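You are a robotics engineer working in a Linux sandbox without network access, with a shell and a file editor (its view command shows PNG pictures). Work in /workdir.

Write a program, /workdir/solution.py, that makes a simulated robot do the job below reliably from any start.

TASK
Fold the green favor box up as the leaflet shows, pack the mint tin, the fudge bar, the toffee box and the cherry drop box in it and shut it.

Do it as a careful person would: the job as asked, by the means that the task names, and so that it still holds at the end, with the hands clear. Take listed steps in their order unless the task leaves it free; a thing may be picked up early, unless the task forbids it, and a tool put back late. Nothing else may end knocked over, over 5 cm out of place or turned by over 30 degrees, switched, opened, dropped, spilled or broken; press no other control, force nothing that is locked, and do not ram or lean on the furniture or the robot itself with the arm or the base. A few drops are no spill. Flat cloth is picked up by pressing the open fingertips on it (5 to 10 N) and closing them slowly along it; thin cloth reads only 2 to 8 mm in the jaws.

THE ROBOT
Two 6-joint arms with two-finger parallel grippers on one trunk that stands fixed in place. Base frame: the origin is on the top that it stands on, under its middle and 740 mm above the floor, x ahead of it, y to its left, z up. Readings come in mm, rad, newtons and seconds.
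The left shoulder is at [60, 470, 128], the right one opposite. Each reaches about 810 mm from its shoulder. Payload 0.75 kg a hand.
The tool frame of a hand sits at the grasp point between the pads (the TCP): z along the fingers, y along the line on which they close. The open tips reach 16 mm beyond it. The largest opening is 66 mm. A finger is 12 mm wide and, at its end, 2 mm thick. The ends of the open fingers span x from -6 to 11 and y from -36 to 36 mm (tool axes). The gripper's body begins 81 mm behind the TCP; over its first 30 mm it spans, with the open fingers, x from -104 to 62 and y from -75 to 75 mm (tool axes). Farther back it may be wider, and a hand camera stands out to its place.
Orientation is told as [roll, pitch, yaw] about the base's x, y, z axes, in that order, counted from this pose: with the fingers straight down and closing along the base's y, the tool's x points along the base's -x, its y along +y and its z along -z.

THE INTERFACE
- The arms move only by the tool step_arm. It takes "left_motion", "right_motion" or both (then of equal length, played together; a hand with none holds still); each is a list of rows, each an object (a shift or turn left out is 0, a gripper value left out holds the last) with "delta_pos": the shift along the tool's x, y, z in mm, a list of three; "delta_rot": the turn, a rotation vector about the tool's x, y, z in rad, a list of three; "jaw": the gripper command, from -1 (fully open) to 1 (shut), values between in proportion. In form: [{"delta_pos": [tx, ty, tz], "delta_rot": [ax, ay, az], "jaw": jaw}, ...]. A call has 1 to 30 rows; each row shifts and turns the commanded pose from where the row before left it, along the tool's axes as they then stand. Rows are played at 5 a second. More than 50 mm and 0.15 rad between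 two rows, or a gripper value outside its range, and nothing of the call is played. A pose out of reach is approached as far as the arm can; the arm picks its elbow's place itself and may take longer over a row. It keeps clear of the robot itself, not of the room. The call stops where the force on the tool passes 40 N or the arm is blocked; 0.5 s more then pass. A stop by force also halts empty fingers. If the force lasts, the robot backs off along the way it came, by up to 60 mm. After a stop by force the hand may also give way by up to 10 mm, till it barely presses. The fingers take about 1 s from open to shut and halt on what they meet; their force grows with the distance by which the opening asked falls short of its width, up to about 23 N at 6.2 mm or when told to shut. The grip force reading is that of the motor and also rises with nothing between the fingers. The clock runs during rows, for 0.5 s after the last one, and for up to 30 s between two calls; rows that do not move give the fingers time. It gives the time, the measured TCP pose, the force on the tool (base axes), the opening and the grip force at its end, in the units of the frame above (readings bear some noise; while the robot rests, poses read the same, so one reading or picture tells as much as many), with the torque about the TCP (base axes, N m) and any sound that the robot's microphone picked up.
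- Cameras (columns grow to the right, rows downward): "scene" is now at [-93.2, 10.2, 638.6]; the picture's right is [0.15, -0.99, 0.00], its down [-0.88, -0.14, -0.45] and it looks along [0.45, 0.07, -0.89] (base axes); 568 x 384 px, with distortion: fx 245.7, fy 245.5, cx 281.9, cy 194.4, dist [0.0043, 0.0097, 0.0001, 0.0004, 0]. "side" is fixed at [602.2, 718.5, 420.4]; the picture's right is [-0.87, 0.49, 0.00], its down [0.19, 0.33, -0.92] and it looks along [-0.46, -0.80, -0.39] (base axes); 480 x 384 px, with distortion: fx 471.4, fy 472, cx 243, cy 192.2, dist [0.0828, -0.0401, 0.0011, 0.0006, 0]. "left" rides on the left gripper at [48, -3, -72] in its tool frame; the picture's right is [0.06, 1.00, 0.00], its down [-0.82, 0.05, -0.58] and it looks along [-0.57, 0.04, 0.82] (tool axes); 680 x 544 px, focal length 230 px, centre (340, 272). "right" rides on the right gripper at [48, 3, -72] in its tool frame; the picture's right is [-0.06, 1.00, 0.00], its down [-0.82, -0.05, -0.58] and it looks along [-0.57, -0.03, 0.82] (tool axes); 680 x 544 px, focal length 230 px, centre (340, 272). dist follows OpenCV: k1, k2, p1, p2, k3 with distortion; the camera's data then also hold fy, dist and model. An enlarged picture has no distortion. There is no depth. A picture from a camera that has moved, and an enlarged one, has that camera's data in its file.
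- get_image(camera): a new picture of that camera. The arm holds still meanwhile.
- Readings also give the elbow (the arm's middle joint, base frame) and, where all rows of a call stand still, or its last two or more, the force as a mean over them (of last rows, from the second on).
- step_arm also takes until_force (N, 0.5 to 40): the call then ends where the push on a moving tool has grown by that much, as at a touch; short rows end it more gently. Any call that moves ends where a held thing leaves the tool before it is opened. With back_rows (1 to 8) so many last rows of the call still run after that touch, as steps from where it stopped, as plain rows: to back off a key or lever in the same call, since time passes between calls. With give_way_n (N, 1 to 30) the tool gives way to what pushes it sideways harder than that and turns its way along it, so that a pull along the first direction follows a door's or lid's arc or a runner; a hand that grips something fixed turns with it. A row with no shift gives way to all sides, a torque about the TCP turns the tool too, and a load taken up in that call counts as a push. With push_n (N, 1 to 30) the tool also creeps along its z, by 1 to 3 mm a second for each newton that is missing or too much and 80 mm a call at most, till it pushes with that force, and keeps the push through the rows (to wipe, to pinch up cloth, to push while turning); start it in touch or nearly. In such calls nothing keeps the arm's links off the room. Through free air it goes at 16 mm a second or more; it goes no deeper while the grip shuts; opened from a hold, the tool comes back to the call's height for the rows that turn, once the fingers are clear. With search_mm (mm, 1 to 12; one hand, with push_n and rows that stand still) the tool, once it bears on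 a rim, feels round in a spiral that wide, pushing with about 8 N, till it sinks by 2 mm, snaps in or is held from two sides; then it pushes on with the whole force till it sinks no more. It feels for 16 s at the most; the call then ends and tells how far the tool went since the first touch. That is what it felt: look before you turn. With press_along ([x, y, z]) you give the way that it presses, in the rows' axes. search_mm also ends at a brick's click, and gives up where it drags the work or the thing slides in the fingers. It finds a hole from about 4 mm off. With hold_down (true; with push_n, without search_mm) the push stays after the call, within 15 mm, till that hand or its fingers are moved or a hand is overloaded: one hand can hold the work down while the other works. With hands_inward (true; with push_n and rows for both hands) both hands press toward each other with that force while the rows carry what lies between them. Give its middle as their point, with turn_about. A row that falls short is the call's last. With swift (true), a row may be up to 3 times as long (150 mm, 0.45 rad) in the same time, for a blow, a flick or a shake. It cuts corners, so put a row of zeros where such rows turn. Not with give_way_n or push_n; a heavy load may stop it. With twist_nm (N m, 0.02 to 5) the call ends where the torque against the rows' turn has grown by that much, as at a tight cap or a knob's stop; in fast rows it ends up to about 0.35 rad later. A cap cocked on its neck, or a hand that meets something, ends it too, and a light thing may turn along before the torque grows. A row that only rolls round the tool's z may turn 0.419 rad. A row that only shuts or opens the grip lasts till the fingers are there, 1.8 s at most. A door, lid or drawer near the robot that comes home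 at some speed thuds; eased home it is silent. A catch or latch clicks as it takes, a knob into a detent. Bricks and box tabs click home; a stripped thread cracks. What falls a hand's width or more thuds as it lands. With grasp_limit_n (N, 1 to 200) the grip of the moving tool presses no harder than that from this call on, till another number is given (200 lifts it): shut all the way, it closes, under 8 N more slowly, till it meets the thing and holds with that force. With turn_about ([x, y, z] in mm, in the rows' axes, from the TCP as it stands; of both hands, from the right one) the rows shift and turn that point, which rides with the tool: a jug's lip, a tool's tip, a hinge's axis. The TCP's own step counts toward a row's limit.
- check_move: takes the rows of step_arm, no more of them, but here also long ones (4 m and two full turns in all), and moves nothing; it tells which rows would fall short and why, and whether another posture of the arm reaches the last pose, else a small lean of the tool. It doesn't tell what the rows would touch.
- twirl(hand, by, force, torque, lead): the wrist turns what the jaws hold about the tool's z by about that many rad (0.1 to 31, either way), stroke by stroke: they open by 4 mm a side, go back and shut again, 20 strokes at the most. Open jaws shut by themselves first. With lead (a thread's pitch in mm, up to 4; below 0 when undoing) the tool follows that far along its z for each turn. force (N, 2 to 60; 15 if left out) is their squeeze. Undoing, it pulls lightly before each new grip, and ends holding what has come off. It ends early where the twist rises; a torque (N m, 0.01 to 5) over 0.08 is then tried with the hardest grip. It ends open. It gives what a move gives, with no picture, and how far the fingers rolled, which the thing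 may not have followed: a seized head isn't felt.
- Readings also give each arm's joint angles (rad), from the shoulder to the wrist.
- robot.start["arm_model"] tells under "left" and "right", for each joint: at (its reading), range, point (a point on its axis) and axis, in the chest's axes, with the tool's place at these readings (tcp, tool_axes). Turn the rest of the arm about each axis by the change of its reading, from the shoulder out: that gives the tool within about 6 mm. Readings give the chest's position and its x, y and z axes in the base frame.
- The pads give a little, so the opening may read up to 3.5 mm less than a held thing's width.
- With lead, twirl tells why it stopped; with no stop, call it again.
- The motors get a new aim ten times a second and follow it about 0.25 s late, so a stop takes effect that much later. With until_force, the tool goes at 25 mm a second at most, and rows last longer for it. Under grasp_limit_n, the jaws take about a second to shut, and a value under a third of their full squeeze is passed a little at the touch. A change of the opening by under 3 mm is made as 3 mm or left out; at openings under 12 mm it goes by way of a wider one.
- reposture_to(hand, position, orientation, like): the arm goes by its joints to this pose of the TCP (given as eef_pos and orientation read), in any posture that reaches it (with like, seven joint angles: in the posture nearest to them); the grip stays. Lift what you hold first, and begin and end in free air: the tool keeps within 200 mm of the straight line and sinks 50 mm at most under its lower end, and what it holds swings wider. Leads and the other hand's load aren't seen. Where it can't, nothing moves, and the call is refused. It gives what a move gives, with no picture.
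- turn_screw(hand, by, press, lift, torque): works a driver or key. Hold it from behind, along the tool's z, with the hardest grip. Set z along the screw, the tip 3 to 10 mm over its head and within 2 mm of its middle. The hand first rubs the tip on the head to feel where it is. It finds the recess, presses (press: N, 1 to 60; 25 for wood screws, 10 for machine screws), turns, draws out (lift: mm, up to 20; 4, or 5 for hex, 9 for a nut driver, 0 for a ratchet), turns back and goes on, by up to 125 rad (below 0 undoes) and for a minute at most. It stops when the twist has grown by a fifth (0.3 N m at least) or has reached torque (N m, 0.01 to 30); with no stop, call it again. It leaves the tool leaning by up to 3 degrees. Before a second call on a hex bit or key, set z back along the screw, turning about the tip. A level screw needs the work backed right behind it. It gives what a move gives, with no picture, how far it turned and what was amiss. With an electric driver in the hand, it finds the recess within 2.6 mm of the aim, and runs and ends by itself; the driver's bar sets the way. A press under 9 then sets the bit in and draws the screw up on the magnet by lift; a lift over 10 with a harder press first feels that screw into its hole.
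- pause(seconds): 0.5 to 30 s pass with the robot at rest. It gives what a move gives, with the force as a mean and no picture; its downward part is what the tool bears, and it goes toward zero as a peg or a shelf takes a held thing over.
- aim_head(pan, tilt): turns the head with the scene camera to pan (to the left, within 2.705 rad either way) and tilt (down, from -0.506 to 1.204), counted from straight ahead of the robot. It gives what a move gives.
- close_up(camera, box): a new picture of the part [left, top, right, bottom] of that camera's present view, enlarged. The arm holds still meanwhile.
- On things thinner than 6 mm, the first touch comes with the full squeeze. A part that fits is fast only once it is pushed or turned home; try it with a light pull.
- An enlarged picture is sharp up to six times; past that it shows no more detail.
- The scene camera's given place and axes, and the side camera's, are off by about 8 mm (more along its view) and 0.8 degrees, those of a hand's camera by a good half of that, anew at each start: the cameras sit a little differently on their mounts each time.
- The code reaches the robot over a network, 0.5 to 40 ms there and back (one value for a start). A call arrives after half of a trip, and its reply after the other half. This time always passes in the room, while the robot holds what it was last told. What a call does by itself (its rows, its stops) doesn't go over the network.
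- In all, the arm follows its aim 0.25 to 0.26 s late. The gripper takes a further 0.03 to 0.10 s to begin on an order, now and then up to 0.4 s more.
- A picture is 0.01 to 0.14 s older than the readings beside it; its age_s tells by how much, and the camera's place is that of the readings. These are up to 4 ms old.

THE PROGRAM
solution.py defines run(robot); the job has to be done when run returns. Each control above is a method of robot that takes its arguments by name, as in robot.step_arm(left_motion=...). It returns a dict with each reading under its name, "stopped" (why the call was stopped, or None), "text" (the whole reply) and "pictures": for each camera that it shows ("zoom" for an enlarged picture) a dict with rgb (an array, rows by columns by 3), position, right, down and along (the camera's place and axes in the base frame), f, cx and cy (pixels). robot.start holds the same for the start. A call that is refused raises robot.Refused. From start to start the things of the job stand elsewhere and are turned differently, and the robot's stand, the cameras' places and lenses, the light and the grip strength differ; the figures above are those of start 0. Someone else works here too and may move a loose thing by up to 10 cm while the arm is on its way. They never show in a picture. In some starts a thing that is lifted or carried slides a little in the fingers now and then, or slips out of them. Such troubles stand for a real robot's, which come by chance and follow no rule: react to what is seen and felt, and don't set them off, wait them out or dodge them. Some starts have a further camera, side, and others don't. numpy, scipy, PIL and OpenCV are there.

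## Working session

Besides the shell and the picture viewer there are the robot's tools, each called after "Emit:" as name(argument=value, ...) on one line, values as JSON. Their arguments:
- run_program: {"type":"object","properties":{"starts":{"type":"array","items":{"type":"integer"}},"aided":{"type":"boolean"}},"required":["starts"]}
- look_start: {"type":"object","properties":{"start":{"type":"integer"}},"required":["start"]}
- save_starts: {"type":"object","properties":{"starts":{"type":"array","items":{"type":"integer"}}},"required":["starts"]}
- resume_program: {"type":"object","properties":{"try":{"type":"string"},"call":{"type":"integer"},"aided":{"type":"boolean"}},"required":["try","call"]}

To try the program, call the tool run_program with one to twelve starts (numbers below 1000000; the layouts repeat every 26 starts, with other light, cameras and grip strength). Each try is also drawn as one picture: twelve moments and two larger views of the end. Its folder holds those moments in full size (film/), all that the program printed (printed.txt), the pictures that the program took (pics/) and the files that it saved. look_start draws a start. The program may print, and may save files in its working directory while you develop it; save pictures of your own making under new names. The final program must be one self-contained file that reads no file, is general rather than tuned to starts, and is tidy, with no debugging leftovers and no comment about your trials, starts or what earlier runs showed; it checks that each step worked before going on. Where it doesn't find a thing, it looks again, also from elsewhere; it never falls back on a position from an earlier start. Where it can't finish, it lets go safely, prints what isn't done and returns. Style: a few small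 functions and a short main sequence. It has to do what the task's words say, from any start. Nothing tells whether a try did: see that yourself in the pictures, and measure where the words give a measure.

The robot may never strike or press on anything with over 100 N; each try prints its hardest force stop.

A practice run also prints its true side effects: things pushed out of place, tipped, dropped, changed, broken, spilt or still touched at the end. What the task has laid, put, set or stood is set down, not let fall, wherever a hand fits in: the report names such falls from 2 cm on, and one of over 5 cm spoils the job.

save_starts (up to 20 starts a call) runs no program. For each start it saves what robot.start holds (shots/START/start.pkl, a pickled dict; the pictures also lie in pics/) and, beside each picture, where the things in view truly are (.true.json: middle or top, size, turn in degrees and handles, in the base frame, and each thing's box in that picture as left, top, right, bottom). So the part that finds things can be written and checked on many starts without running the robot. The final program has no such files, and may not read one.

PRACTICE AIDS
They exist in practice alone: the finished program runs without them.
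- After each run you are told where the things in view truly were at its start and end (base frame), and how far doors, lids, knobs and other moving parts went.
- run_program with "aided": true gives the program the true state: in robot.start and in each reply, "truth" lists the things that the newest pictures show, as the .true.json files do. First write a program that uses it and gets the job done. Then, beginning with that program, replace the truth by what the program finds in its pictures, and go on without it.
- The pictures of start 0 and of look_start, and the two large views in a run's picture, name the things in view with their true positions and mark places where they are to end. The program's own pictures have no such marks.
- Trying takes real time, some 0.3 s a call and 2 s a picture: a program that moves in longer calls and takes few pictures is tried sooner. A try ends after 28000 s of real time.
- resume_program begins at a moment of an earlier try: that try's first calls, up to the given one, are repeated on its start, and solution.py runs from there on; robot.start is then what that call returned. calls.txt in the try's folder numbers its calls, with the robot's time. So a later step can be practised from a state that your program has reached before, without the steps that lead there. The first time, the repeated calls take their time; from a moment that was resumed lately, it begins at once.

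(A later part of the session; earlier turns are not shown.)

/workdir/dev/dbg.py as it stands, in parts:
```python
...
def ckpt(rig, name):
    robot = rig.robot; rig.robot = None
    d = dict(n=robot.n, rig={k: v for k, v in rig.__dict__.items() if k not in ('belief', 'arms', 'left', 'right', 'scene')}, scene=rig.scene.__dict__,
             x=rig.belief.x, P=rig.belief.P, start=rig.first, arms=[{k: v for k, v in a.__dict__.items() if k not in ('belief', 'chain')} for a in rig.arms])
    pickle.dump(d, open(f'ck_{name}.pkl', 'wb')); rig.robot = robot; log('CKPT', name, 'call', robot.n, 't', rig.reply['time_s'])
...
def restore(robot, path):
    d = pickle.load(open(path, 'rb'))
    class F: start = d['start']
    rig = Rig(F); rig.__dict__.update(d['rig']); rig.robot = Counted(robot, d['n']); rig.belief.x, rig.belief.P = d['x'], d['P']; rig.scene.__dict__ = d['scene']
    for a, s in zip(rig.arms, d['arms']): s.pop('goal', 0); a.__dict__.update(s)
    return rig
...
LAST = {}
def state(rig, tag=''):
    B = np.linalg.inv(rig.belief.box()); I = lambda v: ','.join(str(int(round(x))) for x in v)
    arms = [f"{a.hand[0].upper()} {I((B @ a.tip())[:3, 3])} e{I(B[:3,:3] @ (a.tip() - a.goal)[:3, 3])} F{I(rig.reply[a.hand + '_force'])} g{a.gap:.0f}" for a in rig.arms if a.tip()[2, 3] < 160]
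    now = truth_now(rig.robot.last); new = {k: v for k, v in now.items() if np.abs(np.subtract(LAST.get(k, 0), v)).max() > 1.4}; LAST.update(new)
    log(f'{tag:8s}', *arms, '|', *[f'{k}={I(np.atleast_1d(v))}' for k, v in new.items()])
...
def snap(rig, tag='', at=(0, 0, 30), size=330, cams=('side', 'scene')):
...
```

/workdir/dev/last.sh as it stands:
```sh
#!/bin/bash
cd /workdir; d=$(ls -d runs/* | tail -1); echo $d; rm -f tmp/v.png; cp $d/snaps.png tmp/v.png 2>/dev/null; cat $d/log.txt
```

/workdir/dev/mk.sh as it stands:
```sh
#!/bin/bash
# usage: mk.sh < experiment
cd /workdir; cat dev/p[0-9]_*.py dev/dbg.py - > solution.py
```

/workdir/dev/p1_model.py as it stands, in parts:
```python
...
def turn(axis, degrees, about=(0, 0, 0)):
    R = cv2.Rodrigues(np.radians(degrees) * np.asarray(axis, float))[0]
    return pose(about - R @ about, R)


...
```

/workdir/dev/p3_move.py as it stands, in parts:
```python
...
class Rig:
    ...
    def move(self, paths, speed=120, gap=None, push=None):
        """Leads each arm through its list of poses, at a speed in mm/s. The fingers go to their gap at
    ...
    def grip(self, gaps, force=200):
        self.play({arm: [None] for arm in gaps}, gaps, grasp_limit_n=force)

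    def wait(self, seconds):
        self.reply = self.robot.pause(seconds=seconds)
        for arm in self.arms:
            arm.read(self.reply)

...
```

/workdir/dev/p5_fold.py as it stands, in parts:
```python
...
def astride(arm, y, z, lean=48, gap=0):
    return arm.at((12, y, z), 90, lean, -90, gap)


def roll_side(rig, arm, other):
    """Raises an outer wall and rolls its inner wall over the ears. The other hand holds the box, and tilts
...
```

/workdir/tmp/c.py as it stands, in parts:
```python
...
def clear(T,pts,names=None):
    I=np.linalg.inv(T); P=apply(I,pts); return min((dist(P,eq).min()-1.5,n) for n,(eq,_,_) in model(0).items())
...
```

```bash
cd /workdir; cat dev/p2_see.py dev/p4_cal.py; cat dev/col.py dev/dry.py; dev/last.sh; ls runs/032_start24 runs/032_start24/*|head -60
```

```text
# ---------------------------------------------------------------- seeing

class Picture:
    def __init__(self, data):
        self.rgb, self.focal = data['rgb'], data['f']
        self.centre = np.array([data['cx'], data['cy']]) - 0.5
        if 'dist' in data:
            lens = np.array([[self.focal, 0, self.centre[0]], [0, data['fy'], self.centre[1]], [0, 0, 1]])
            self.rgb = cv2.undistort(self.rgb, lens, np.array(data['dist'], float))
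        axes = Rotation.from_matrix(np.c_[data['right'], data['down'], data['along']]).as_matrix()
        self.told = pose(data['position'], axes)
        colour = self.rgb.astype(np.float32)
        self.green = colour[..., 1] - colour[..., 0]
        self.light = colour.max(2)

    def project(self, camera, points):
        seen = (points - camera[:3, 3]) @ camera[:3, :3]
        return seen[..., :2] / np.maximum(seen[..., 2:], 1e-3) * self.focal + self.centre


def sample(image, pixels, outside=np.nan):
    return map_coordinates(image, [pixels[..., 1], pixels[..., 0]], order=1, cval=outside)


def normals(pixels, along, outward):
    """Unit normals in the picture of edges through pixels and along, pointing to outward's side."""
    normal = (along - pixels)[:, ::-1] * (1, -1)
    normal *= np.sign((normal * (outward - pixels)).sum(1))[:, None]
    return normal / (np.linalg.norm(normal, axis=1)[:, None] + 1e-9)


def steepest_fall(image, pixels, normal, reach):
    """How far along each normal the image falls most steeply, and how steeply per pixel."""
    steps = np.arange(-reach - 1, reach + 1.01, 0.5)
    profile = sample(gaussian_filter(image, max(0.7, reach / 10)), pixels[:, None] + normal[:, None] * steps[:, None])
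    fall = np.nan_to_num(profile[:, :-2] - profile[:, 2:])
    k = (fall * np.exp(-0.5 * (steps[1:-1] / reach) ** 2))[:, 1:-1].argmax(1) + 1
    before, peak, after = (fall[np.arange(len(k)), k + d] for d in (-1, 0, 1))
    shift = np.clip(0.5 * (before - after) / np.minimum(before - 2 * peak + after, -1e-6), -1, 1)
    return steps[k + 1] + 0.5 * shift, peak * (peak >= np.maximum(before, after))


class Belief:
    """A Kalman filter over the errors of the arms and the cameras, the box's pose and its fold angles."""

    def __init__(self, chains):
        spreads = {'scene': [6, 6, 6, 0.6, 0.6, 0.6], 'box': [0.01] * 6, 'folds': [0.01] * (len(NAMES) - 1),
                   'jitter': [0.01] * 6}
        for hand in HANDS:
            spreads.update({hand + ' joints': [1, 0.7, 0.7, 3, 3, 4], hand + ' base': [2, 2, 2, 0.4, 0.4, 0.4],
                            hand + ' tip': [1, 0.7, 1], hand + ' camera': [4, 4, 4, 0.4, 0.4, 0.4]})
        ends = np.cumsum([len(s) for s in spreads.values()])
        self.index = {key: np.arange(end - len(s), end) for (key, s), end in zip(spreads.items(), ends)}
        self.index.update({name: self.index['folds'][k:k + 1] for k, name in enumerate(NAMES[1:])})
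        self.x = np.zeros(ends[-1])
        self.P = np.diag(np.concatenate(list(spreads.values())) ** 2.0)
        self.chains = chains

    def __getitem__(self, key):
        return self.x[self.index[key]]

    def reset(self, key, spread, value=None):
        """Forgets what is known of these numbers, down to the given spread."""
        i = self.index[key]
        self.P[i, :] = self.P[:, i] = 0
        self.P[i, i] = np.square(spread)
        if value is not None:
            self.x[i] = value

    def angles(self):
        return dict(zip(NAMES[1:], self['folds']))

    def box(self):
        x, y, z, roll, pitch, yaw = self['box']
        return pose((x, y, z)) @ turn(Z, yaw) @ turn((roll, pitch, 0), 1)

    def panels(self):
        return self.box() @ np.array(list(panel_poses(self.angles()).values()))

    def fingertip(self, hand, q):
        """The true pose of the middle between the fingers' ends at these motor angles."""
        chain = self.chains[hand]
        shoulder = pose(chain.points[1])
        tool = chain.forward(q + np.radians(self[hand + ' joints']))
        return (shoulder @ nudge(self[hand + ' base']) @ np.linalg.inv(shoulder) @ tool @ FINGERTIP
                @ pose(self[hand + ' tip']))

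    def slopes(self, function, keys):
        """The derivatives of a function of the state, by the state's numbers under these keys."""
        value = function()
        slopes = np.zeros(value.shape + self.x.shape)
        for i in np.concatenate([self.index[key] for key in keys]):
            self.x[i] += 0.01
            slopes[..., i] = (function() - value) / 0.01
            self.x[i] -= 0.01
        return slopes

    def fit(self, measure, reaches):
        """Updates the state from edges sought over ever shorter reaches (pixels); gives the share that fit.
        measure(reach) gives each edge's offset, its derivatives, and the number of edges sought."""
        start, knowledge = self.x.copy(), np.linalg.inv(self.P)
        for reach in reaches:
            offset, slopes, sought = measure(reach)
            step, trust = np.zeros_like(self.x), np.ones(len(offset))
            for _ in range(6):
                weighted = slopes.T * trust / max(1.5, reach / 2) ** 2
                total = knowledge + weighted @ slopes
                step = np.linalg.solve(total, weighted @ offset - knowledge @ (self.x - start))
                trust = 1 / (1 + ((offset - slopes @ step) / max(0.8, reach / 4)) ** 2) ** 2
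            self.x += step
        self.P = np.linalg.inv(total)
        return (np.abs(offset - slopes @ step) < 1.2).sum() / max(sought, 1)


class View:
    """A picture, and where its camera truly was as far as the belief knows."""

    def __init__(self, belief, data, arm=None):
        self.belief, self.picture, self.arm = belief, Picture(data), arm
        self.keys = ['scene', 'jitter']
        if arm:
            self.q, self.gap = arm.q.copy(), arm.gap
            self.keys = [arm.hand + part for part in (' joints', ' base', ' tip', ' camera')] + ['jitter']

    def mount(self):
        return self.arm.mount @ nudge(self.belief[self.arm.hand + ' camera'])

    def camera(self):
        if self.arm:
            camera = self.belief.fingertip(self.arm.hand, self.q) @ self.mount()
        else:
            camera = self.picture.told @ nudge(self.belief['scene'])
        return camera @ nudge(self.belief['jitter'])

    def outline(self):
        """The box's cut edges in sight: their numbers, a function for their pixels, and their normals."""
        poses, camera = self.belief.panels(), self.camera()
        T = poses[EDGE_PANEL]
        middle = np.einsum('nab,nb->na', T[:, :3, :3], EDGE_POINT) + T[:, :3, 3]
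        sight = camera[:3, 3] - middle
        facing = (sight * T[:, :3, 2]).sum(1) / np.linalg.norm(sight, axis=1)
        on_face = EDGE_POINT + np.outer(np.sign(facing) * CARD / 2, Z)

        def pixels(which, shift=0):
            moved = self.belief.panels()[EDGE_PANEL[which]]
            points = np.einsum('nab,nb->na', moved[:, :3, :3], (on_face + shift)[which]) + moved[:, :3, 3]
            return self.picture.project(self.camera(), points)

        every = np.arange(len(middle))
        inward = middle + T[:, :3, 2] * (np.sign(facing) * CARD / 2)[:, None] \
            - np.einsum('nab,nb->na', T[:, :3, :3], EDGE_NORMAL)
        shown = (np.abs(facing) > 0.15) & (-sight @ camera[:3, 2] > 20) & ~hidden(inward, EDGE_PANEL, camera[:3, 3], poses)
        shown &= np.isfinite(sample(self.picture.green, pixels(every))) & ~(EDGE_SLIT & (middle[:, 2] < 8))
        which = every[shown]
        normal = normals(pixels(which), pixels(which, np.cross(EDGE_NORMAL, Z)), pixels(which, EDGE_NORMAL))
        return which, lambda: pixels(which), normal

    def box_edges(self, reach):
        picture = self.picture
        which, locate, normal = self.outline()
        pixels = locate()
        offset, fall = steepest_fall(picture.green, pixels, normal, reach)
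        found = pixels + normal * offset[:, None]
        on_card = sample(picture.green, found - 2.5 * normal, 0) > 12
        good = on_card & (fall > 5 / max(1, reach / 7))
        if reach > 4:
            good &= sample(picture.light, found + 5 * normal, 0) > 75
        slopes = self.belief.slopes(lambda: (locate() * normal).sum(1), self.keys + ['box', 'folds'])
        self.shown = (which, pixels, found, good)
        return offset[good], slopes[good], (sample(picture.green, pixels - 2.5 * normal, 0) > 12).sum()

    def finger_edges(self, reach):
        share = np.linspace(0.15, 0.85, 12)[:, None, None]
        points = (FINGER_END[:-1] + share * np.diff(FINGER_END, axis=0)).reshape(-1, 3) + (0, self.gap / 2, 0)
        along = np.tile(np.diff(FINGER_END, axis=0), (12, 1)) / 20
        outward = np.tile([(1, 0, 0), (0, -1, 0), (0, -1, 0)], (12, 1))
        points, along, outward = (np.vstack([a, a * (1, -1, 1)]) for a in (points, along, outward))

        def locate(shift=0):
            return self.picture.project(self.mount(), points + shift)

        normal = normals(locate(), locate(along), locate(outward))
        offset, fall = steepest_fall(-np.sqrt(self.picture.light), locate(), normal, reach)
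        good = fall > 0.4 / max(1, reach / 7)
        slopes = self.belief.slopes(lambda: (locate() * normal).sum(1), [self.arm.hand + ' camera'])
        return 2 * offset[good], 2 * slopes[good], len(points)

    def fit_box(self, reaches):
        self.belief.reset('jitter', [0.4, 0.4, 0.4, 0.15, 0.15, 0.15] if self.arm else [0.2] * 3 + [0.02] * 3, 0)
        share = self.belief.fit(self.box_edges, reaches)
        return share

    def on_plane(self, pixels, height):
        camera, picture = self.camera(), self.picture
        rays = np.c_[(pixels - picture.centre) / picture.focal, np.ones(len(pixels))] @ camera[:3, :3].T
        return camera[:3, 3] + rays * ((height - camera[2, 3]) / rays[:, 2])[:, None]

    def from_above(self, image, frame, size, step):
        """The image laid onto the plane z = 0 of a frame: rows run along its x, columns along its y."""
        x, y = np.meshgrid(*(np.arange(-s, s + step / 2, step) for s in size), indexing='ij')
        pixels = self.picture.project(self.camera(), apply(frame, np.stack([x, y, 0 * x], -1))).astype(np.float32)
        return cv2.remap(image, pixels[..., 0], pixels[..., 1], cv2.INTER_LINEAR)


def find_blank(view):
    """Where the flat blank lies (x, y, yaw), from its green shape, and how well that matches."""
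    green = np.float32(view.picture.green > 0.13 * view.picture.light + 4)
    table = view.from_above(green, pose((200, 0, CARD)), (520, 580), 4)
    best = (0, None)
    for yaw in np.arange(-70, 71, 2):
        turned = cv2.getRotationMatrix2D((280, 240), -yaw, 0.25) + ((0, 0, -208), (0, 0, -168))
        shape = cv2.warpAffine(np.float32(PANEL_MAP >= 0), turned, (145, 145)).T
        _, score, _, (column, row) = cv2.minMaxLoc(cv2.matchTemplate(table, shape, cv2.TM_CCOEFF_NORMED))
        if score > best[0]:
            best = (score, (4 * (row + 72) - 320, 4 * (column + 72) - 580, yaw))
    return best


def find_far_edge(view):
    """How far ahead the table ends."""
    blue = np.float32(view.picture.rgb[..., 2])
    table = view.from_above(blue, pose((380, 0, 0)), (180, 420), 2)
    fall = np.median((table[:-4] - table[4:]) / (table[:-4] + table[4:] + 1), axis=1)
    return 204 + 2 * fall.argmax()


# ---------------------------------------------------------------- getting ready

def hand(arm, tip, out=0, ahead=0, roll=0):
    """A pose of the fingertips. Upright, the fingers point down and close along x, with the camera on the
    arm's own side. The hand is rolled about the fingers, then leant out to that side and ahead to +x."""
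    upright = pose(axes=np.c_[arm.side * Y, arm.side * X, -Z])
    return pose(tip) @ turn(Y, ahead) @ turn(X, -arm.side * out) @ turn(Z, arm.side * roll) @ upright


def place_blank(rig):
    view = rig.scene_view()
    match, place = find_blank(view)
    if match < 0.6:
        raise Failed('the flat box is not in sight')
    rig.belief.reset('box', [20, 20, 0.01, 0.01, 0.01, 5], [place[0], place[1], 0, 0, 0, place[2]])
    view.fit_box((6, 4, 3, 2))


def calibrate(rig):
    """Learns where the fingertips and the cameras truly are, from views of the flat blank."""
    stances = (((250, 190, 150), 20, 0, 20), ((300, 170, 110), 30, 25, 60), ((290, 130, 70), 10, 10, 95),
               ((230, 150, 70), 50, 0, 0), ((200, 150, 90), 25, -15, -70), ((230, 130, 110), 20, 0, 0))
    for k, ((x, y, z), *lean) in enumerate(stances):
        rig.move({arm: [hand(arm, (x, arm.side * y, z), *lean)] for arm in rig.arms})
        if k == 0:
            place_blank(rig)
        for arm in rig.arms:
            view = rig.hand_view(arm)
            fingers = rig.belief.fit(view.finger_edges, (20, 12, 6, 3, 2) if k == 0 else (4, 2)) if k < 3 else 1
            before = arm.tip()
            share = view.fit_box((40, 30, 20, 12, 8, 5, 3, 2) if k < 3 else (12, 6, 3, 2))
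            log('cal', k, arm.hand, round(fingers, 2), round(share, 2), (arm.tip() - before)[:3, 3])
    share = rig.scene_view(apply(rig.belief.box(), EDGE_POINT)).fit_box((8, 4, 2))
    log('scene', share, rig.belief['box'])
import pickle, glob, itertools
for f in sorted(glob.glob('/workdir/dev/p[1-4]_*.py')): exec(open(f).read())
from scipy.spatial import ConvexHull
np.set_printoptions(precision=0, suppress=True, linewidth=200)
ST = pickle.load(open('/workdir/shots/24/start.pkl','rb')); CH = {h: Chain(ST,h) for h in HANDS}
def cube(x,y,z): return np.array(list(itertools.product(x,y,z)),float)
def parts(gap):
    P = {}
    for s,n in ((1,'f+'),(-1,'f-')):
        g = gap/2
        f = np.vstack([cube((-5.5,5.5),(g,g+2.5),(0,)), cube((-22,17.5),(g,g+24.5),(-50,))])
        P[n] = f*(1,s,1)
        P[n+'u'] = np.vstack([cube((-22,17.5),(g+2,g+24.5),(-50,)), cube((-27,24),(g+3,g+27),(-68,)), cube((-24,18),(g,g+27),(-95,))])*(1,s,1)
    P['rail'] = cube((-24,20),(-75,75),(-95,-119)); P['motor'] = cube((-30,30),(-38,38),(-119,-216))
    P['d405'] = np.vstack([cube((-107,-60),(-23,23),(-100,-145)), cube((-20,),(-23,23),(-115,-150))]); P['cam'] = cube((26,60),(-19,19),(-76,-110))
    return P
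def hull(p): return ConvexHull(p).equations
def dist(p, eq): return (p @ eq[:,:3].T + eq[:,3]).max(1)
def surf(p):
    h = ConvexHull(p); out=[]
    for t in h.simplices:
        a,b,c = p[t]; n = max(2,int(max(np.linalg.norm(a-b),np.linalg.norm(a-c),np.linalg.norm(b-c))/7))
        out += [a+(b-a)*i/n+(c-a)*j/n for i in range(n+1) for j in range(n+1-i)]
    return np.array(out)
_C = {}
def model(gap):
    if gap not in _C: _C[gap] = {n:(hull(p),surf(p),p) for n,p in parts(gap).items()}
    return _C[gap]
PP = {}
for k,n in enumerate(NAMES):
    r,c = np.nonzero(PANEL_MAP[::3,::3]==k); o=np.array(PANELS[n][3],float)
    e=np.vstack([np.linspace(a,b,2+int(np.linalg.norm(a-b)/2)) for a,b in zip(o,np.roll(o,-1,0))])
    q=np.vstack([np.c_[c*3-280,r*3-240],e]); PP[n]=np.c_[q,np.full(len(q),1.5)]
def ik(h, T):
    ch=CH[h]; best=None
    for r6 in (0,1.5,-1.5):
      for r4 in (0,):
        sh=ch.points[1]; d=T[:3,3]-216*T[:3,2]-sh
        q0=ch.rest.copy(); q0[3]=r4; q0[5]=r6
        q,m=ch.solve(T@np.linalg.inv(FINGERTIP),q0)
        marg=np.minimum(q-ch.range[:,0],ch.range[:,1]-q).min()
        sc=m*10+(0 if marg>0.05 else 100)+abs(q[3])+0.1*abs(q[5])+(50 if q[4]<0 else 0)
        if best is None or sc<best[0]: best=(sc,q,m,marg,np.linalg.norm(d))
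    return best[1:]
def check(tag, ang, L=None, R=None, box=(270,0,0), lim=12, doik=True, ign=()):
    B = pose((box[0],box[1],0))@turn(Z,box[2]); poses = panel_poses(ang); out=[]
    pts = {n: apply(poses[n],PP[n]) for n in NAMES}
    for h,a in (('left',L),('right',R)):
        if a is None: continue
        T,gap = a; M=model(gap); I=np.linalg.inv(T); s=h[0].upper()+':'
        if doik:
            q,m,marg,reach = ik(h,B@T); s+=f'q{np.degrees(q)} r{reach:.0f}'+(' UNREACH' if m>1 else '')+(' LIMIT' if marg<0.05 else '')
        for n,(eq,sf,v) in M.items():
            z=apply(T,v)[:,2].min()
            if z<lim and n[0]!='f' or z<-0.5 or (z<4 and n[-1]=='u'): s+=f' {n}/table{z:.0f}'
            ds=[(dist(apply(I,p),eq).min()-1.5,pn) for pn,p in pts.items() if p[:,2].max()>=4 and not (n[0]=='f' and any(k in pn for k in ign))]
            if ds and min(ds)[0]<lim: s+=f' {n}/{min(ds)[1]}:{min(ds)[0]:.0f}'
            w=apply(B@T,sf); d=(np.hypot(w[:,0]-(30-0.2*w[:,2]),w[:,1])-np.where(w[:,2]<25,45,20)).min()
            if d<25: s+=f' {n}/pole{d:.0f}'
        out.append(s)
    if L is not None and R is not None:
        d,n=min((dist(apply(np.linalg.inv(L[0])@R[0],sf),eq).min(),a+'-'+b) for a,(eq,_,_) in model(L[1]).items() for b,(_,sf,_) in model(R[1]).items())
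        out.append(f'hands {d:.0f} {n}')
    print(tag, ' | '.join(out))
def G(tip,bearing,lean,roll=0,gap=0,finger=0): return grasp(tip,bearing,lean,roll)@pose((0,-finger*gap/2,0)), gap
def cs(a): return np.cos(np.radians(a)), np.sin(np.radians(a))
def GT(tip,bearing,lean,roll,gap=0,finger=0,tilt=0):
    return grasp(tip,bearing,lean,roll)@turn(Y,tilt)@pose((0,-finger*gap/2,0)), gap
# dry run: a fake robot that follows commands exactly; checks reach and joint limits
import pickle, sys, numpy as np
src=open('/workdir/solution.py').read()
import os; os.chdir('/workdir/tmp')
__name__='__main__'
exec(src)
class Fake:
    class Refused(Exception): pass
    def __init__(s, start): s.start=start; s.rig=None; s.t=0
    def rep(s, dt=0):
        s.t+=dt; r={'stopped':None,'text':'','time_s':s.t}
        for a in s.rig.arms:
            T=a.chain.forward(a.aim); r[a.hand+'_eef_pos']=T[:3,3]; r[a.hand+'_orientation']=Rotation.from_matrix(T[:3,:3]@np.diag([-1.,1,-1])).as_euler('xyz')
            r[a.hand+'_joint angles']=np.insert(a.aim,2,0); r[a.hand+'_finger_gap']=GAP[a.hand]; r[a.hand+'_force']=[0,0,0]
        return r
    def step_arm(s, **k):
        for h in HANDS:
            for r in k.get(h+'_motion',[]):
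                if 'jaw' in r: GAP[h]=max(2,(1-r['jaw'])*33)
                if np.linalg.norm(r.get('delta_pos',0))>50 or np.linalg.norm(r.get('delta_rot',0))>0.15: print('ROW TOO LONG',h,r)
        return s.rep(0.5+0.2*len([v for kk,v in k.items() if 'motion' in kk][0]))
    def pause(s, seconds): return s.rep(seconds)
GAP={'left':66,'right':66}
def look(*a,**k): return 1
def snap(rig, tag='', *a, **k): state(rig,tag)
def state(rig, tag=''):
    print(f'{tag:10s} t{rig.reply["time_s"]:.0f}', *[f"{a.hand[0]} tip{np.round(a.goal[:3,3]).astype(int)} q{np.round(np.degrees(a.aim)).astype(int)}" for a in rig.arms])
def ckpt(*a): pass
def dry(box, **angles):
    f=Fake(pickle.load(open('/workdir/shots/24/start.pkl','rb'))); rig=fresh(f); f.rig=rig
    rig.belief.x[rig.belief.index['box']]=box[0],box[1],0,0,0,box[2]; expect(rig,1,angles); return rig
exec(sys.stdin.read())
runs/032_start24
more     L -30,-90,18 e0,-2,1 F1,-1,11 g2 | box=226,3,1,-180,0 mint =26,-306,9,116 fudge=167,-274,9,-66 toffe=63,251,9,23 cherr=72,339,9,111 back ear-=89 front ear-=91 back=93 front=88 lid=-34 back ear+=86
lifted   L -29,-92,30 e1,-3,-1 F1,-8,-2 g2 R 11,222,7 e-1,0,0 F-1,1,-6 g0 | box=227,4,15,-179,7 outer-=2 back=87
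up       L -33,-93,18 e-3,-5,1 F0,8,7 g2 R 11,102,72 e-1,0,0 F-3,-6,1 g48 | box=229,7,1,-180,0 back ear-=90 inner+=6 top+=15 outer+=85 front ear+=92 back ear+=89
down     L -33,-92,18 e-4,-4,2 F2,10,11 g2 R 10,72,40 e-2,-1,2 F-3,-7,4 g48 | top+=67 inner+=46 outer+=90
CKPT astride call 137 t 278.9
gap 42   L -32,-91,19 e-3,-3,2 F0,6,7 g2 R 11,73,20 e-1,-2,2 F-2,-7,2 g42 | box=228,5,2,-180,0 inner+=71 top+=68
STOP stopped in row 2 (right hand): the held thing left the tool; the commanded pose is now the measured one
gap 38   L -32,-90,19 e0,0,0 F0,0,0 g2 R 12,79,6 e0,2,-2 F3,6,1 g38 | inner+=84 outer+=87 front ear+=89
gap 28   L -32,-90,19 e0,0,0 F0,-1,0 g2 R 13,84,7 e1,2,-1 F3,9,-4 g28 | box=228,3,3,-180,1 back ear-=88 inner+=98 top+=65
gap 22   L -32,-90,19 e0,1,0 F-1,-2,2 g2 R 12,85,8 e0,0,-1 F3,9,-4 g22 | box=228,2,5,-180,2 outer+=89 inner+=103
gap 16   L -32,-89,19 e0,1,1 F-1,-2,0 g2 R 12,89,9 e0,1,-1 F4,9,-3 g17 | inner+=110
gap 11   L -32,-89,19 e0,1,1 F-1,-2,0 g2 R 13,91,10 e1,0,-1 F3,10,-3 g11 | inner+=116
light    L -31,-88,19 e1,2,1 F-1,-2,1 g2 R 13,91,11 e1,1,-1 F4,11,0 g9 |
dragged  L -30,-88,19 e2,2,1 F-1,0,0 g2 R 13,91,5 e1,1,-1 F-2,-5,1 g9 | box=227,1,2,-179,0
hard     L -31,-88,20 e1,2,1 F0,-2,0 g2 R 13,91,5 e1,1,-1 F-2,-6,0 g8 |
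open     L -31,-89,20 e1,2,1 F-1,-2,0 g2 R 12,91,5 e0,1,-1 F-1,-5,0 g40 | inner+=104 top+=57
CKPT side call 158 t 298.1
runs/032_start24/calls.txt
runs/032_start24/ck_astride.pkl
runs/032_start24/ck_side.pkl
runs/032_start24/film.png
runs/032_start24/log.txt
runs/032_start24/printed.txt
runs/032_start24/snaps.png
runs/032_start24/solution.py
runs/032_start24/trace.pkl

runs/032_start24:
calls.txt
ck_astride.pkl
ck_side.pkl
film
film.png
log.txt
pics
printed.txt
snaps.png
solution.py
trace.pkl

runs/032_start24/film:
00_235s.png
01_235s.png
02_248s.png
03_248s.png
04_262s.png
05_262s.png
06_276s.png
07_276s.png
08_291s.png
09_291s.png
10_298s.png
11_298s.png

runs/032_start24/pics:
160_zoom.json
160_zoom.png
190_right.json
190_right.png
195_zoom.json
195_zoom.png
196_right.json
196_right.png
```

View /workdir/start0/pics/000_scene.png

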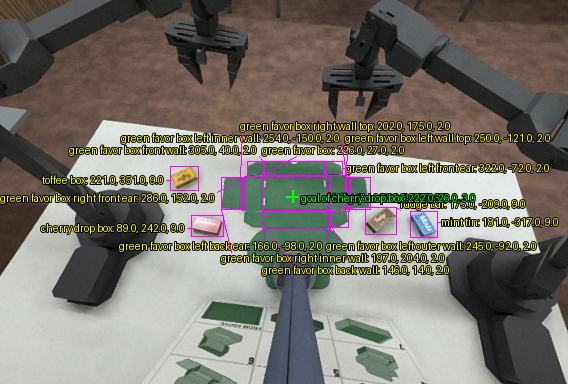

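```bash
cd /workdir; tail -32 runs/030_start24/log.txt | cut -c1-200; echo; cat runs/031_start24/log.txt | cut -c1-200; grep -n "def lock_side" -A16 runs/030_start24/solution.py; tail -22 runs/030_start24/solution.py
```

```text
held     L 54,-46,30 e-1,2,2 F-4,6,1 g2 | box=262,4,2,-182,0 mint =26,-306,9,116 fudge=167,-274,9,-66 toffe=63,251,9,23 cherr=72,339,9,111 front=89 front ear-=-14 back=77 front ear+=-14 lid=-34
slid     L 52,-47,30 e-3,1,2 F4,-1,9 g2 | box=231,4,2,-181,0
back ear+ L 52,-47,30 e-3,1,2 F3,0,8 g2 R -37,56,20 e0,-1,2 F-2,-4,1 g0 | back ear+=148 back=74
rest     L 53,-47,30 e-2,1,2 F3,1,7 g2 R -26,127,82 e-1,-1,-2 F0,2,-4 g0 | back ear+=86
front ear+ L 53,-47,30 e-2,1,2 F2,1,6 g2 R 29,54,18 e-2,-3,0 F-1,-3,1 g0 | front ear+=158
rest     L 53,-47,30 e-2,1,2 F3,0,7 g2 R 14,122,85 e-3,0,-1 F-1,0,-4 g0 | front ear+=93
let go   L 52,-66,96 e-3,0,1 F0,1,-4 g40 R 14,121,87 e-4,0,0 F0,1,-3 g0 |
held     L 52,-66,100 e-3,1,4 F1,-2,-3 g40 R 57,46,28 e2,-2,0 F2,5,0 g2 | box=226,3,2,-182,0
back ear- L -36,-56,19 e1,1,1 F-2,5,1 g0 R 58,46,29 e3,-2,1 F2,2,1 g2 | back ear-=153
rest     L -24,-126,83 e1,1,0 F1,0,-4 g0 R 58,46,29 e3,-2,1 F1,1,1 g2 | back ear-=89
front ear- L 32,-54,20 e0,3,2 F-1,4,1 g0 R 58,46,30 e3,-2,2 F0,0,-1 g2 | front ear-=156
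rest     L 19,-123,87 e1,-2,0 F0,-2,-5 g0 R 58,46,30 e3,-2,2 F1,2,-1 g2 | front ear-=91
CKPT ears call 114 t 236.2
ear      L -33,-89,26 e-1,1,-1 F-4,3,1 g2 R 58,46,31 e3,-2,3 F1,1,-2 g2 | box=225,2,3,-182,2
upright  L -26,-91,20 e1,-1,0 F2,-8,2 g2 R 58,46,31 e3,-2,3 F1,2,0 g2 |
held     L -25,-92,20 e1,-2,0 F2,-4,1 g2 | box=225,3,2,-180,0 back=87
CKPT held call 125 t 260.3
lifted   L -26,-94,32 e0,-2,-2 F2,-7,-2 g2 R 11,221,7 e-1,-1,0 F0,-2,-6 g0 | box=228,4,17,-179,6 back ear-=87 outer-=2 back=83
up       L -28,-94,20 e-2,-4,0 F0,8,8 g2 R 10,101,73 e-2,-1,0 F-4,-6,1 g48 | box=227,7,2,-181,0 fudge=166,-270,9,-65 back ear-=91 inner+=6 top+=7 outer+=89 back ear+=89
over     L -27,-93,20 e-1,-3,0 F-1,6,8 g2 R 10,77,59 e-2,-2,4 F-1,-6,4 g48 | box=211,18,2,-192,0 back ear-=101 top+=34 inner+=13 outer+=90
28       L -27,-93,20 e-1,-3,0 F-1,7,8 g2 R 10,74,50 e-2,-1,2 F-1,-7,2 g48 | top+=69 inner+=12
down     L -27,-93,20 e-1,-2,0 F0,6,8 g2 R 10,71,40 e-2,-1,3 F-3,-7,3 g48 | top+=99
gap 38   L -27,-92,20 e0,-2,0 F-1,6,9 g2 R 11,72,32 e-1,-4,4 F-1,-5,3 g38 | inner+=37
gap 28   L -26,-90,20 e0,0,0 F-2,4,8 g2 R 12,78,27 e0,-3,3 F2,10,2 g28 | box=210,14,1,-191,0 back ear-=100 inner+=58 front ear+=90
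gap 18   L -23,-88,20 e3,2,0 F-2,-1,5 g2 R 10,81,27 e-2,-5,7 F4,14,4 g20 | box=209,9,1,-190,0 back ear-=97 inner+=62 outer+=89
gap 0    L -22,-86,20 e5,4,0 F-3,-3,5 g2 R 10,83,27 e-2,-7,8 F6,15,2 g19 | box=208,6,1,-189,0 back ear-=95 top+=96 inner+=65
shut     L -22,-86,20 e5,4,0 F-3,-3,5 g2 R 10,83,27 e-2,-7,8 F6,15,2 g19 |
open     L -22,-86,20 e5,4,0 F-3,-1,6 g2 R 10,88,26 e-2,-2,6 F3,6,1 g40 | inner+=56
free     L -22,-86,20 e5,4,0 F-2,0,7 g2 R 12,95,86 e0,1,-3 F-1,0,-4 g50 | box=210,6,2,-189,0 inner+=35 top+=57 back ear+=86 outer+=51
end      | back ear-=89
CKPT side call 158 t 298.5

lifted   L 11,-221,8 e-1,1,1 F0,0,-5 g0 R 53,51,41 e-1,0,-4 F2,7,-2 g2 | box=228,0,14,-182,6 mint =26,-306,9,116 fudge=167,-274,9,-66 toffe=63,251,9,23 cherr=72,339,9,111 front ear+=93 front=85 outer+
up       L 13,-101,73 e1,0,1 F-2,6,0 g48 R 52,50,28 e-1,3,0 F-2,-8,10 g2 | box=229,-2,2,-182,0 inner-=6 top-=7 front=90 outer-=89 front ear-=91 back ear-=89 outer+=1
down     L 12,-72,42 e0,1,5 F-2,6,3 g48 R 52,50,28 e-1,3,0 F-1,-9,10 g2 | top-=59 inner-=52 outer-=91 back ear-=99
gap 38   L 12,-76,35 e0,3,6 F-2,4,3 g38 R 52,50,28 e-1,2,0 F0,-8,9 g2 | top-=54 inner-=78 outer-=88 back ear-=91
gap 30   L 12,-79,32 e0,3,6 F3,-12,2 g30 R 52,49,28 e-1,1,0 F-1,-3,7 g2 | box=229,0,2,-182,0 top-=48 inner-=95 back ear-=89
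let go   L 12,-81,32 e0,1,5 F1,-7,1 g29 R 50,65,93 e-4,-1,-3 F-1,-1,-4 g40 | box=229,3,2,-182,0 front=88
ear      L 11,-84,32 e-1,-2,5 F1,-4,-1 g29 R -33,90,28 e1,0,0 F0,3,0 g2 | back ear+=88 inner-=97
upright  L 11,-84,32 e-1,-2,5 F1,-4,-1 g29 R -26,89,20 e-1,-1,1 F0,1,9 g2 | inner-=95 outer-=86 front ear-=90
CKPT astride call 137 t 277.9
gap 22   L 11,-85,29 e-1,0,4 F-2,10,2 g22 R -26,89,20 e-1,-1,1 F0,2,13 g2 | inner-=112 top-=44 outer-=89
STOP stopped in row 1 (left hand): the held thing left the tool; the commanded pose is now the measured one
gap 15   L 12,-88,25 e0,0,0 F0,0,3 g16 R -27,89,20 e0,0,0 F1,1,0 g2 | inner-=120 top-=49
gap 8    L 13,-92,25 e1,0,0 F4,-9,-2 g9 R -25,88,20 e2,-1,0 F0,2,0 g2 | box=229,5,2,-183,0 inner-=122 outer-=90 top-=56
light    L 14,-92,25 e2,0,0 F2,-9,-1 g10 R -25,88,20 e2,-1,0 F0,2,0 g2 | top-=57
dragged  L 14,-92,16 e2,-2,-4 F1,1,8 g10 R -25,88,20 e1,-1,0 F0,1,-1 g2 | inner-=120 top-=59
hard     L 15,-92,14 e3,-2,-6 F2,-1,3 g8 R -25,88,20 e1,-1,0 F0,0,1 g2 |
open     L 15,-91,14 e3,-1,-6 F0,-1,1 g40 R -25,88,20 e1,-1,0 F-1,1,0 g2 | outer-=89 inner-=109 top-=50
end      | box=216,282,120,-236,56 inner-=95 top-=28 outer-=76 back=85 lid=-34
CKPT side call 157 t 300.5
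        im = cv2.resize((255 * (im[..., ::-1] / 255.) ** .75).astype(np.uint8), (400, 300), interpolation=cv2.INTER_AREA)
        cv2.putText(im, tag, (4, 16), 0, .55, (0, 0, 255), 2); SNAPS.append(im)
    n = 4 if len(SNAPS) > 3 else len(SNAPS); L = SNAPS + [0 * SNAPS[0]] * (-len(SNAPS) % n)
    cv2.imwrite('snaps.png', np.vstack([np.hstack(L[i:i + n]) for i in range(0, len(L), n)]))
    state(rig, tag)
def run(robot):
    import traceback
    try: experiment(robot)
    except Exception: log(traceback.format_exc()[-900:])
TRACE = []
_play = Rig.play
def play(self, rows, gap=None):
    _play(self, rows, gap)
    for arm in rows:
        TRACE.append(dict(hand=arm.hand, q=arm.q.copy(), aim=arm.aim.copy(), sent=arm.chain.solve(arm.command, arm.aim)[0], heading=arm.heading.copy(), push=arm.push.copy(), t=self.reply['time_s'], F=self.reply[arm.hand + '_force'], tip=arm.tip(), n=len(rows[arm])))
    pickle.dump(TRACE, open('trace.pkl', 'wb'))
Rig.play = play
def experiment(robot):
    rig = restore(robot, '/workdir/runs/028_start24/ck_back.pkl'); L, R = rig.arms
    fold_ears(rig); ckpt(rig, 'ears')
    hold_back(rig, L); let_go(rig, R); stand_by(rig, R); snap(rig, 'held', (0, 0, 30), 350); ckpt(rig, 'held')
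    fold_side(rig, R, L); let_go(rig, L); stand_by(rig, L, R); snap(rig, 'end', (0, 0, 30), 350); ckpt(rig, 'side')
```

```bash
cd /workdir; cat > tmp/e.py <<'EOF'
def full(rig, tag):
    rig.robot.get_image(camera='scene'); LAST.clear(); state(rig, tag)
def experiment(robot):
    rig = restore(robot, '/workdir/runs/032_start24/ck_astride.pkl'); L, R = rig.arms
    full(rig, 'now')
    snap(rig, 'now', (0, 0, 30), 300, ('side', 'scene', 'left', 'right'))
    box = rig.belief.box()
    for k in range(2):
        rig.move({L: [box @ turn(Y, 6, (-54, 0, 1.5)) @ np.linalg.inv(box) @ L.goal]}, speed=30, push={L: -6 * Z}); full(rig, 'more')
EOF
dev/mk.sh < tmp/e.py
```

```text
(no output)
```

Emit:
resume_program(try="032_start24", call=137, aided=true)

```text
start 24: the program ran to its end; ended at 282 s after 9 calls; force stops 0; side effects: favour box left back ear is still touched; favour box right inner is still touched; picture: runs/033_start24/film.png
truly, at the start (base frame, mm): green favor box middle [223.0, -11.0, 2.0], turned 93.0 degrees; mint tin middle [26.0, -306.0, 9.0], turned 116.0 degrees; green favor box inside top [219.0, -11.0, 3.0], turned 93.0 degrees; fudge bar middle [167.0, -274.0, 9.0], turned -66.0 degrees; toffee box middle [62.0, 231.0, 9.0], turned -8.0 degrees; cherry drop box middle [72.0, 339.0, 9.0], turned 111.0 degrees; green favor box left front ear middle [308.0, -120.0, 2.0], turned to -0.0 degrees (shut 90.0, open 0.0); green favor box right front ear middle [296.0, 107.0, 2.0], turned to -0.0 degrees (shut 90.0, open 0.0); green favor box left outer wall middle [230.0, -131.0, 2.0], turned to -0.0 degrees (shut 90.0, open 0.0); green favor box left wall top middle [231.0, -161.0, 2.0], turned to 0.0 degrees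 (shut 90.0, open 0.0); green favor box left inner wall middle [233.0, -190.0, 2.0], turned to 0.0 degrees (shut 90.0, open 0.0); green favor box right outer wall middle [216.0, 109.0, 2.0], turned to -0.0 degrees (shut 90.0, open 0.0); green favor box right wall top middle [215.0, 139.0, 2.0], turned to 0.0 degrees (shut 90.0, open 0.0); green favor box front wall middle [303.0, -7.0, 2.0], turned to 0.0 degrees (shut 90.0, open 0.0); green favor box right inner wall middle [213.0, 168.0, 2.0], turned to 0.0 degrees (shut 90.0, open 0.0); green favor box left back ear middle [150.0, -129.0, 2.0], turned to 0.0 degrees (shut 90.0, open 0.0)
truly, at the end (base frame, mm): green favor box middle [228.0, 6.0, 2.0], turned -91.0 degrees; mint tin middle [26.0, -306.0, 9.0], turned 116.0 degrees; green favor box inside top [232.0, 6.0, 3.0], turned -91.0 degrees; fudge bar middle [167.0, -274.0, 9.0], turned -66.0 degrees; toffee box middle [63.0, 251.0, 9.0], turned 23.0 degrees; cherry drop box middle [72.0, 339.0, 9.0], turned 111.0 degrees; green favor box right wall top middle [227.0, -84.0, 56.0], turned to 67.6 degrees (shut 90.0, open 0.0); green favor box left back ear middle [259.0, 95.0, 26.0], turned to 91.6 degrees (shut 90.0, open 0.0); green favor box right inner wall middle [227.0, -57.0, 47.0], turned to 46.2 degrees (shut 90.0, open 0.0); green favor box right outer wall middle [227.0, -87.0, 28.0], turned to 90.1 degrees (shut 90.0, open 0.0); green favor box right front ear middle [195.0, -82.0, 27.0], turned to 92.5 degrees (shut 90.0, open 0.0); green favor box left outer wall middle [230.0, 126.0, 2.0], turned to 0.9 degrees (shut 90.0, open 0.0); green favor box left front ear middle [198.0, 96.0, 27.0], turned to 91.3 degrees (shut 90.0, open 0.0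); green favor box left wall top middle [230.0, 156.0, 2.0], turned to 0.8 degrees (shut 90.0, open 0.0); green favor box left inner wall middle [231.0, 185.0, 4.0], turned to 0.5 degrees (shut 90.0, open 0.0); green favor box back wall middle [281.0, 5.0, 28.0], turned to 91.8 degrees (shut 90.0, open 0.0)
truly, parts that move: green favor box left front ear turns from 90 (shut) to 0 (open) degrees: -0 at the start, -0 to 91.3 on the way, 91.3 at the end; green favor box right front ear turns from 90 (shut) to 0 (open) degrees: -0 at the start, -0 to 92.5 on the way, 92.5 at the end; green favor box left outer wall turns from 90 (shut) to 0 (open) degrees: -0 at the start, -0 to 2.2 on the way, 0.9 at the end; green favor box left wall top turns from 90 (shut) to 0 (open) degrees: 0 at the start, 0 to 0.8 on the way, 0.8 at the end; green favor box left inner wall turns from 90 (shut) to 0 (open) degrees: 0 at the start, 0 to 0.5 on the way, 0.5 at the end; green favor box right outer wall turns from 90 (shut) to 0 (open) degrees: -0 at the start, -0 to 90.4 on the way, 90.1 at the end; green favor box right wall top turns from 90 (shut) to 0 (open) degrees: 0 at the start, 0 to 67.6 on the way, 67.6 at the end; green favor box front wall turns from 90 (shut) to 0 (open) degrees: 0 at the start, 0 to 88.3 on the way, 88.3 at the end
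```

```bash
cd /workdir; dev/last.sh
```

```text
runs/033_start24
now      L -33,-92,18 e-4,-4,2 F2,10,11 g2 R 10,72,40 e-2,-1,2 F-3,-7,4 g48 | box=228,7,2,-181,0 mint =26,-306,9,116 fudge=167,-274,9,-66 toffe=63,251,9,23 cherr=72,339,9,111 top+=67 back ear-=91 inner+=46 outer+=90 front ear+=92 back ear+=90 front ear-=91
now      L -33,-92,18 e-4,-4,2 F2,10,11 g2 R 10,72,40 e-2,-1,2 F-3,-7,4 g48 |
more     L -34,-91,18 e-6,-3,4 F4,2,14 g2 R 11,72,39 e-1,-1,2 F-4,-5,2 g48 | box=228,6,2,-181,0 mint =26,-306,9,116 fudge=167,-274,9,-66 toffe=63,251,9,23 cherr=72,339,9,111 top+=68 back ear-=91 inner+=46 outer+=90 front ear+=92 front ear-=91
more     L -34,-91,18 e-7,-3,7 F4,4,18 g2 R 11,72,39 e-1,-1,2 F-2,-5,2 g48 | box=228,6,2,-181,0 mint =26,-306,9,116 fudge=167,-274,9,-66 toffe=63,251,9,23 cherr=72,339,9,111 top+=68 back ear-=92 inner+=46 outer+=90 front ear+=92 front ear-=91 back=92
```

View /workdir/tmp/v.png

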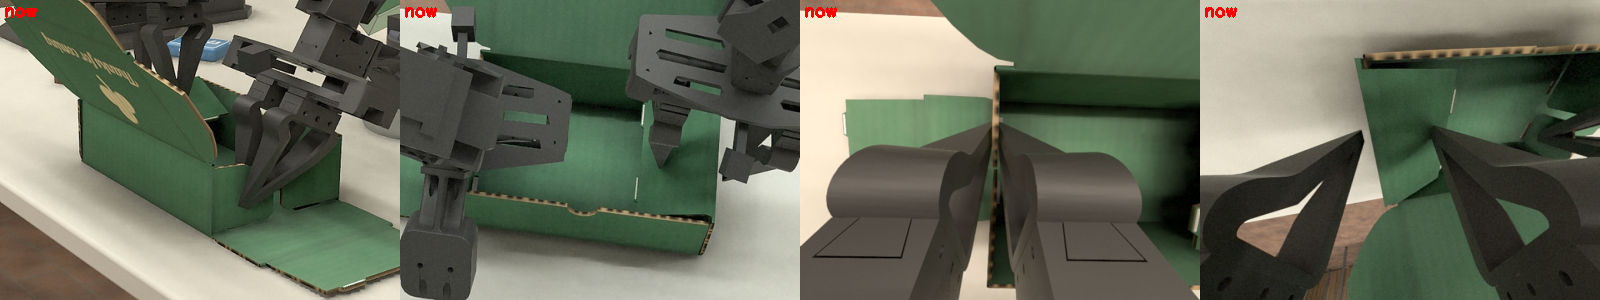

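```bash
cd /workdir; cat >> dev/dbg.py <<'EOF'
def full(rig, tag):
    rig.robot.get_image(camera='scene'); state(rig, tag)
EOF
cat > tmp/e.py <<'EOF'
def experiment(robot):
    rig = restore(robot, '/workdir/runs/030_start24/ck_ears.pkl'); L, R = rig.arms
    rig.belief.x[rig.belief.index['box']] = 228, 0, 0, 0, 0, -182
    roll_side(rig, L, R); ckpt(rig, 'astride'); arm = L
    for gap, z in ((42, 18), (38, 10), (28, 10), (20, 12), (14, 16)):
        rig.move({arm: [astride(arm, 95, z, 1, gap)]}, speed=40, gap={arm: gap}); rig.wait(0.5); full(rig, f'gap {gap}')
    ckpt(rig, 'in')
    for force in (4, 9, 23):
        rig.grip({arm: 0}, force); full(rig, f'pinch {force}')
        rig.move({arm: [astride(arm, 95, 5, 0, 10)]}, speed=15, push={arm: -5 * Z}); full(rig, 'dragged')
        snap(rig, f'drag {force}', (0, -90, 40), 200, ('side',))
        rig.move({arm: [arm.goal]}); rig.grip({arm: 16}); rig.move({arm: [astride(arm, 95, 18, 0, 10)]}, speed=30); full(rig, 'up')
    rig.grip({arm: 40}); snap(rig, 'open', (0, -90, 40), 200, ('side',))
EOF
dev/mk.sh < tmp/e.py
```

```text
(no output)
```

Emit:
resume_program(try="030_start24", call=114, aided=true)

```text
start 24: the program ran to its end; ended at 285 s after 56 calls; force stops 0; side effects: favour box front is still touched; favour box left inner is still touched; picture: runs/034_start24/film.png
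truly, at the start (base frame, mm): green favor box middle [223.0, -11.0, 2.0], turned 93.0 degrees; mint tin middle [26.0, -306.0, 9.0], turned 116.0 degrees; green favor box inside top [219.0, -11.0, 3.0], turned 93.0 degrees; fudge bar middle [167.0, -274.0, 9.0], turned -66.0 degrees; toffee box middle [62.0, 231.0, 9.0], turned -8.0 degrees; cherry drop box middle [72.0, 339.0, 9.0], turned 111.0 degrees; green favor box left front ear middle [308.0, -120.0, 2.0], turned to -0.0 degrees (shut 90.0, open 0.0); green favor box right front ear middle [296.0, 107.0, 2.0], turned to -0.0 degrees (shut 90.0, open 0.0); green favor box left outer wall middle [230.0, -131.0, 2.0], turned to -0.0 degrees (shut 90.0, open 0.0); green favor box left wall top middle [231.0, -161.0, 2.0], turned to 0.0 degrees (shut 90.0, open 0.0); green favor box left inner wall middle [233.0, -190.0, 2.0], turned to 0.0 degrees (shut 90.0, open 0.0); green favor box right outer wall middle [216.0, 109.0, 2.0], turned to -0.0 degrees (shut 90.0, open 0.0); green favor box right wall top middle [215.0, 139.0, 2.0], turned to 0.0 degrees (shut 90.0, open 0.0); green favor box front wall middle [303.0, -7.0, 2.0], turned to 0.0 degrees (shut 90.0, open 0.0); green favor box right inner wall middle [213.0, 168.0, 2.0], turned to 0.0 degrees (shut 90.0, open 0.0); green favor box left back ear middle [150.0, -129.0, 2.0], turned to 0.0 degrees (shut 90.0, open 0.0)
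truly, at the end (base frame, mm): green favor box middle [228.0, 3.0, 2.0], turned -91.0 degrees; mint tin middle [26.0, -306.0, 9.0], turned 116.0 degrees; green favor box inside top [232.0, 2.0, 3.0], turned -91.0 degrees; fudge bar middle [167.0, -274.0, 9.0], turned -66.0 degrees; toffee box middle [63.0, 251.0, 9.0], turned 23.0 degrees; cherry drop box middle [72.0, 339.0, 9.0], turned 111.0 degrees; green favor box left outer wall middle [230.0, 96.0, 28.0], turned to 88.7 degrees (shut 90.0, open 0.0); green favor box left inner wall middle [230.0, 81.0, 36.0], turned to 107.2 degrees (shut 90.0, open 0.0); green favor box left front ear middle [200.0, 93.0, 27.0], turned to 90.0 degrees (shut 90.0, open 0.0); green favor box left wall top middle [230.0, 94.0, 57.0], turned to 49.0 degrees (shut 90.0, open 0.0); green favor box right front ear middle [195.0, -86.0, 27.0], turned to 92.5 degrees (shut 90.0, open 0.0); green favor box left back ear middle [265.0, 92.0, 30.0], turned to 89.2 degrees (shut 90.0, open 0.0); green favor box front wall middle [174.0, 4.0, 28.0], turned to 89.9 degrees (shut 90.0, open 0.0); green favor box right outer wall middle [225.0, -117.0, 2.0], turned to 0.8 degrees (shut 90.0, open 0.0); green favor box right back ear middle [260.0, -90.0, 30.0], turned to 86.0 degrees (shut 90.0, open 0.0); green favor box back wall middle [286.0, 1.0, 28.0], turned to 81.2 degrees (shut 90.0, open 0.0)
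truly, parts that move: green favor box left front ear turns from 90 (shut) to 0 (open) degrees: -0 at the start, -0 to 91.9 on the way, 90 at the end; green favor box right front ear turns from 90 (shut) to 0 (open) degrees: -0 at the start, -0 to 92.6 on the way, 92.5 at the end; green favor box left outer wall turns from 90 (shut) to 0 (open) degrees: -0 at the start, -0 to 90.6 on the way, 88.7 at the end; green favor box left wall top turns from 90 (shut) to 0 (open) degrees: 0 at the start, 0 to 60.6 on the way, 49 at the end; green favor box left inner wall turns from 90 (shut) to 0 (open) degrees: 0 at the start, 0 to 122.8 on the way, 107.2 at the end; green favor box right outer wall turns from 90 (shut) to 0 (open) degrees: -0 at the start, -0 to 3.6 on the way, 0.8 at the end; green favor box right wall top turns from 90 (shut) to 0 (open) degrees: 0 at the start, 0 to 0.4 on the way, 0.4 at the end; green favor box front wall turns from 90 (shut) to 0 (open) degrees: 0 at the start, 0 to 90.4 on the way, 89.9 at the end
```

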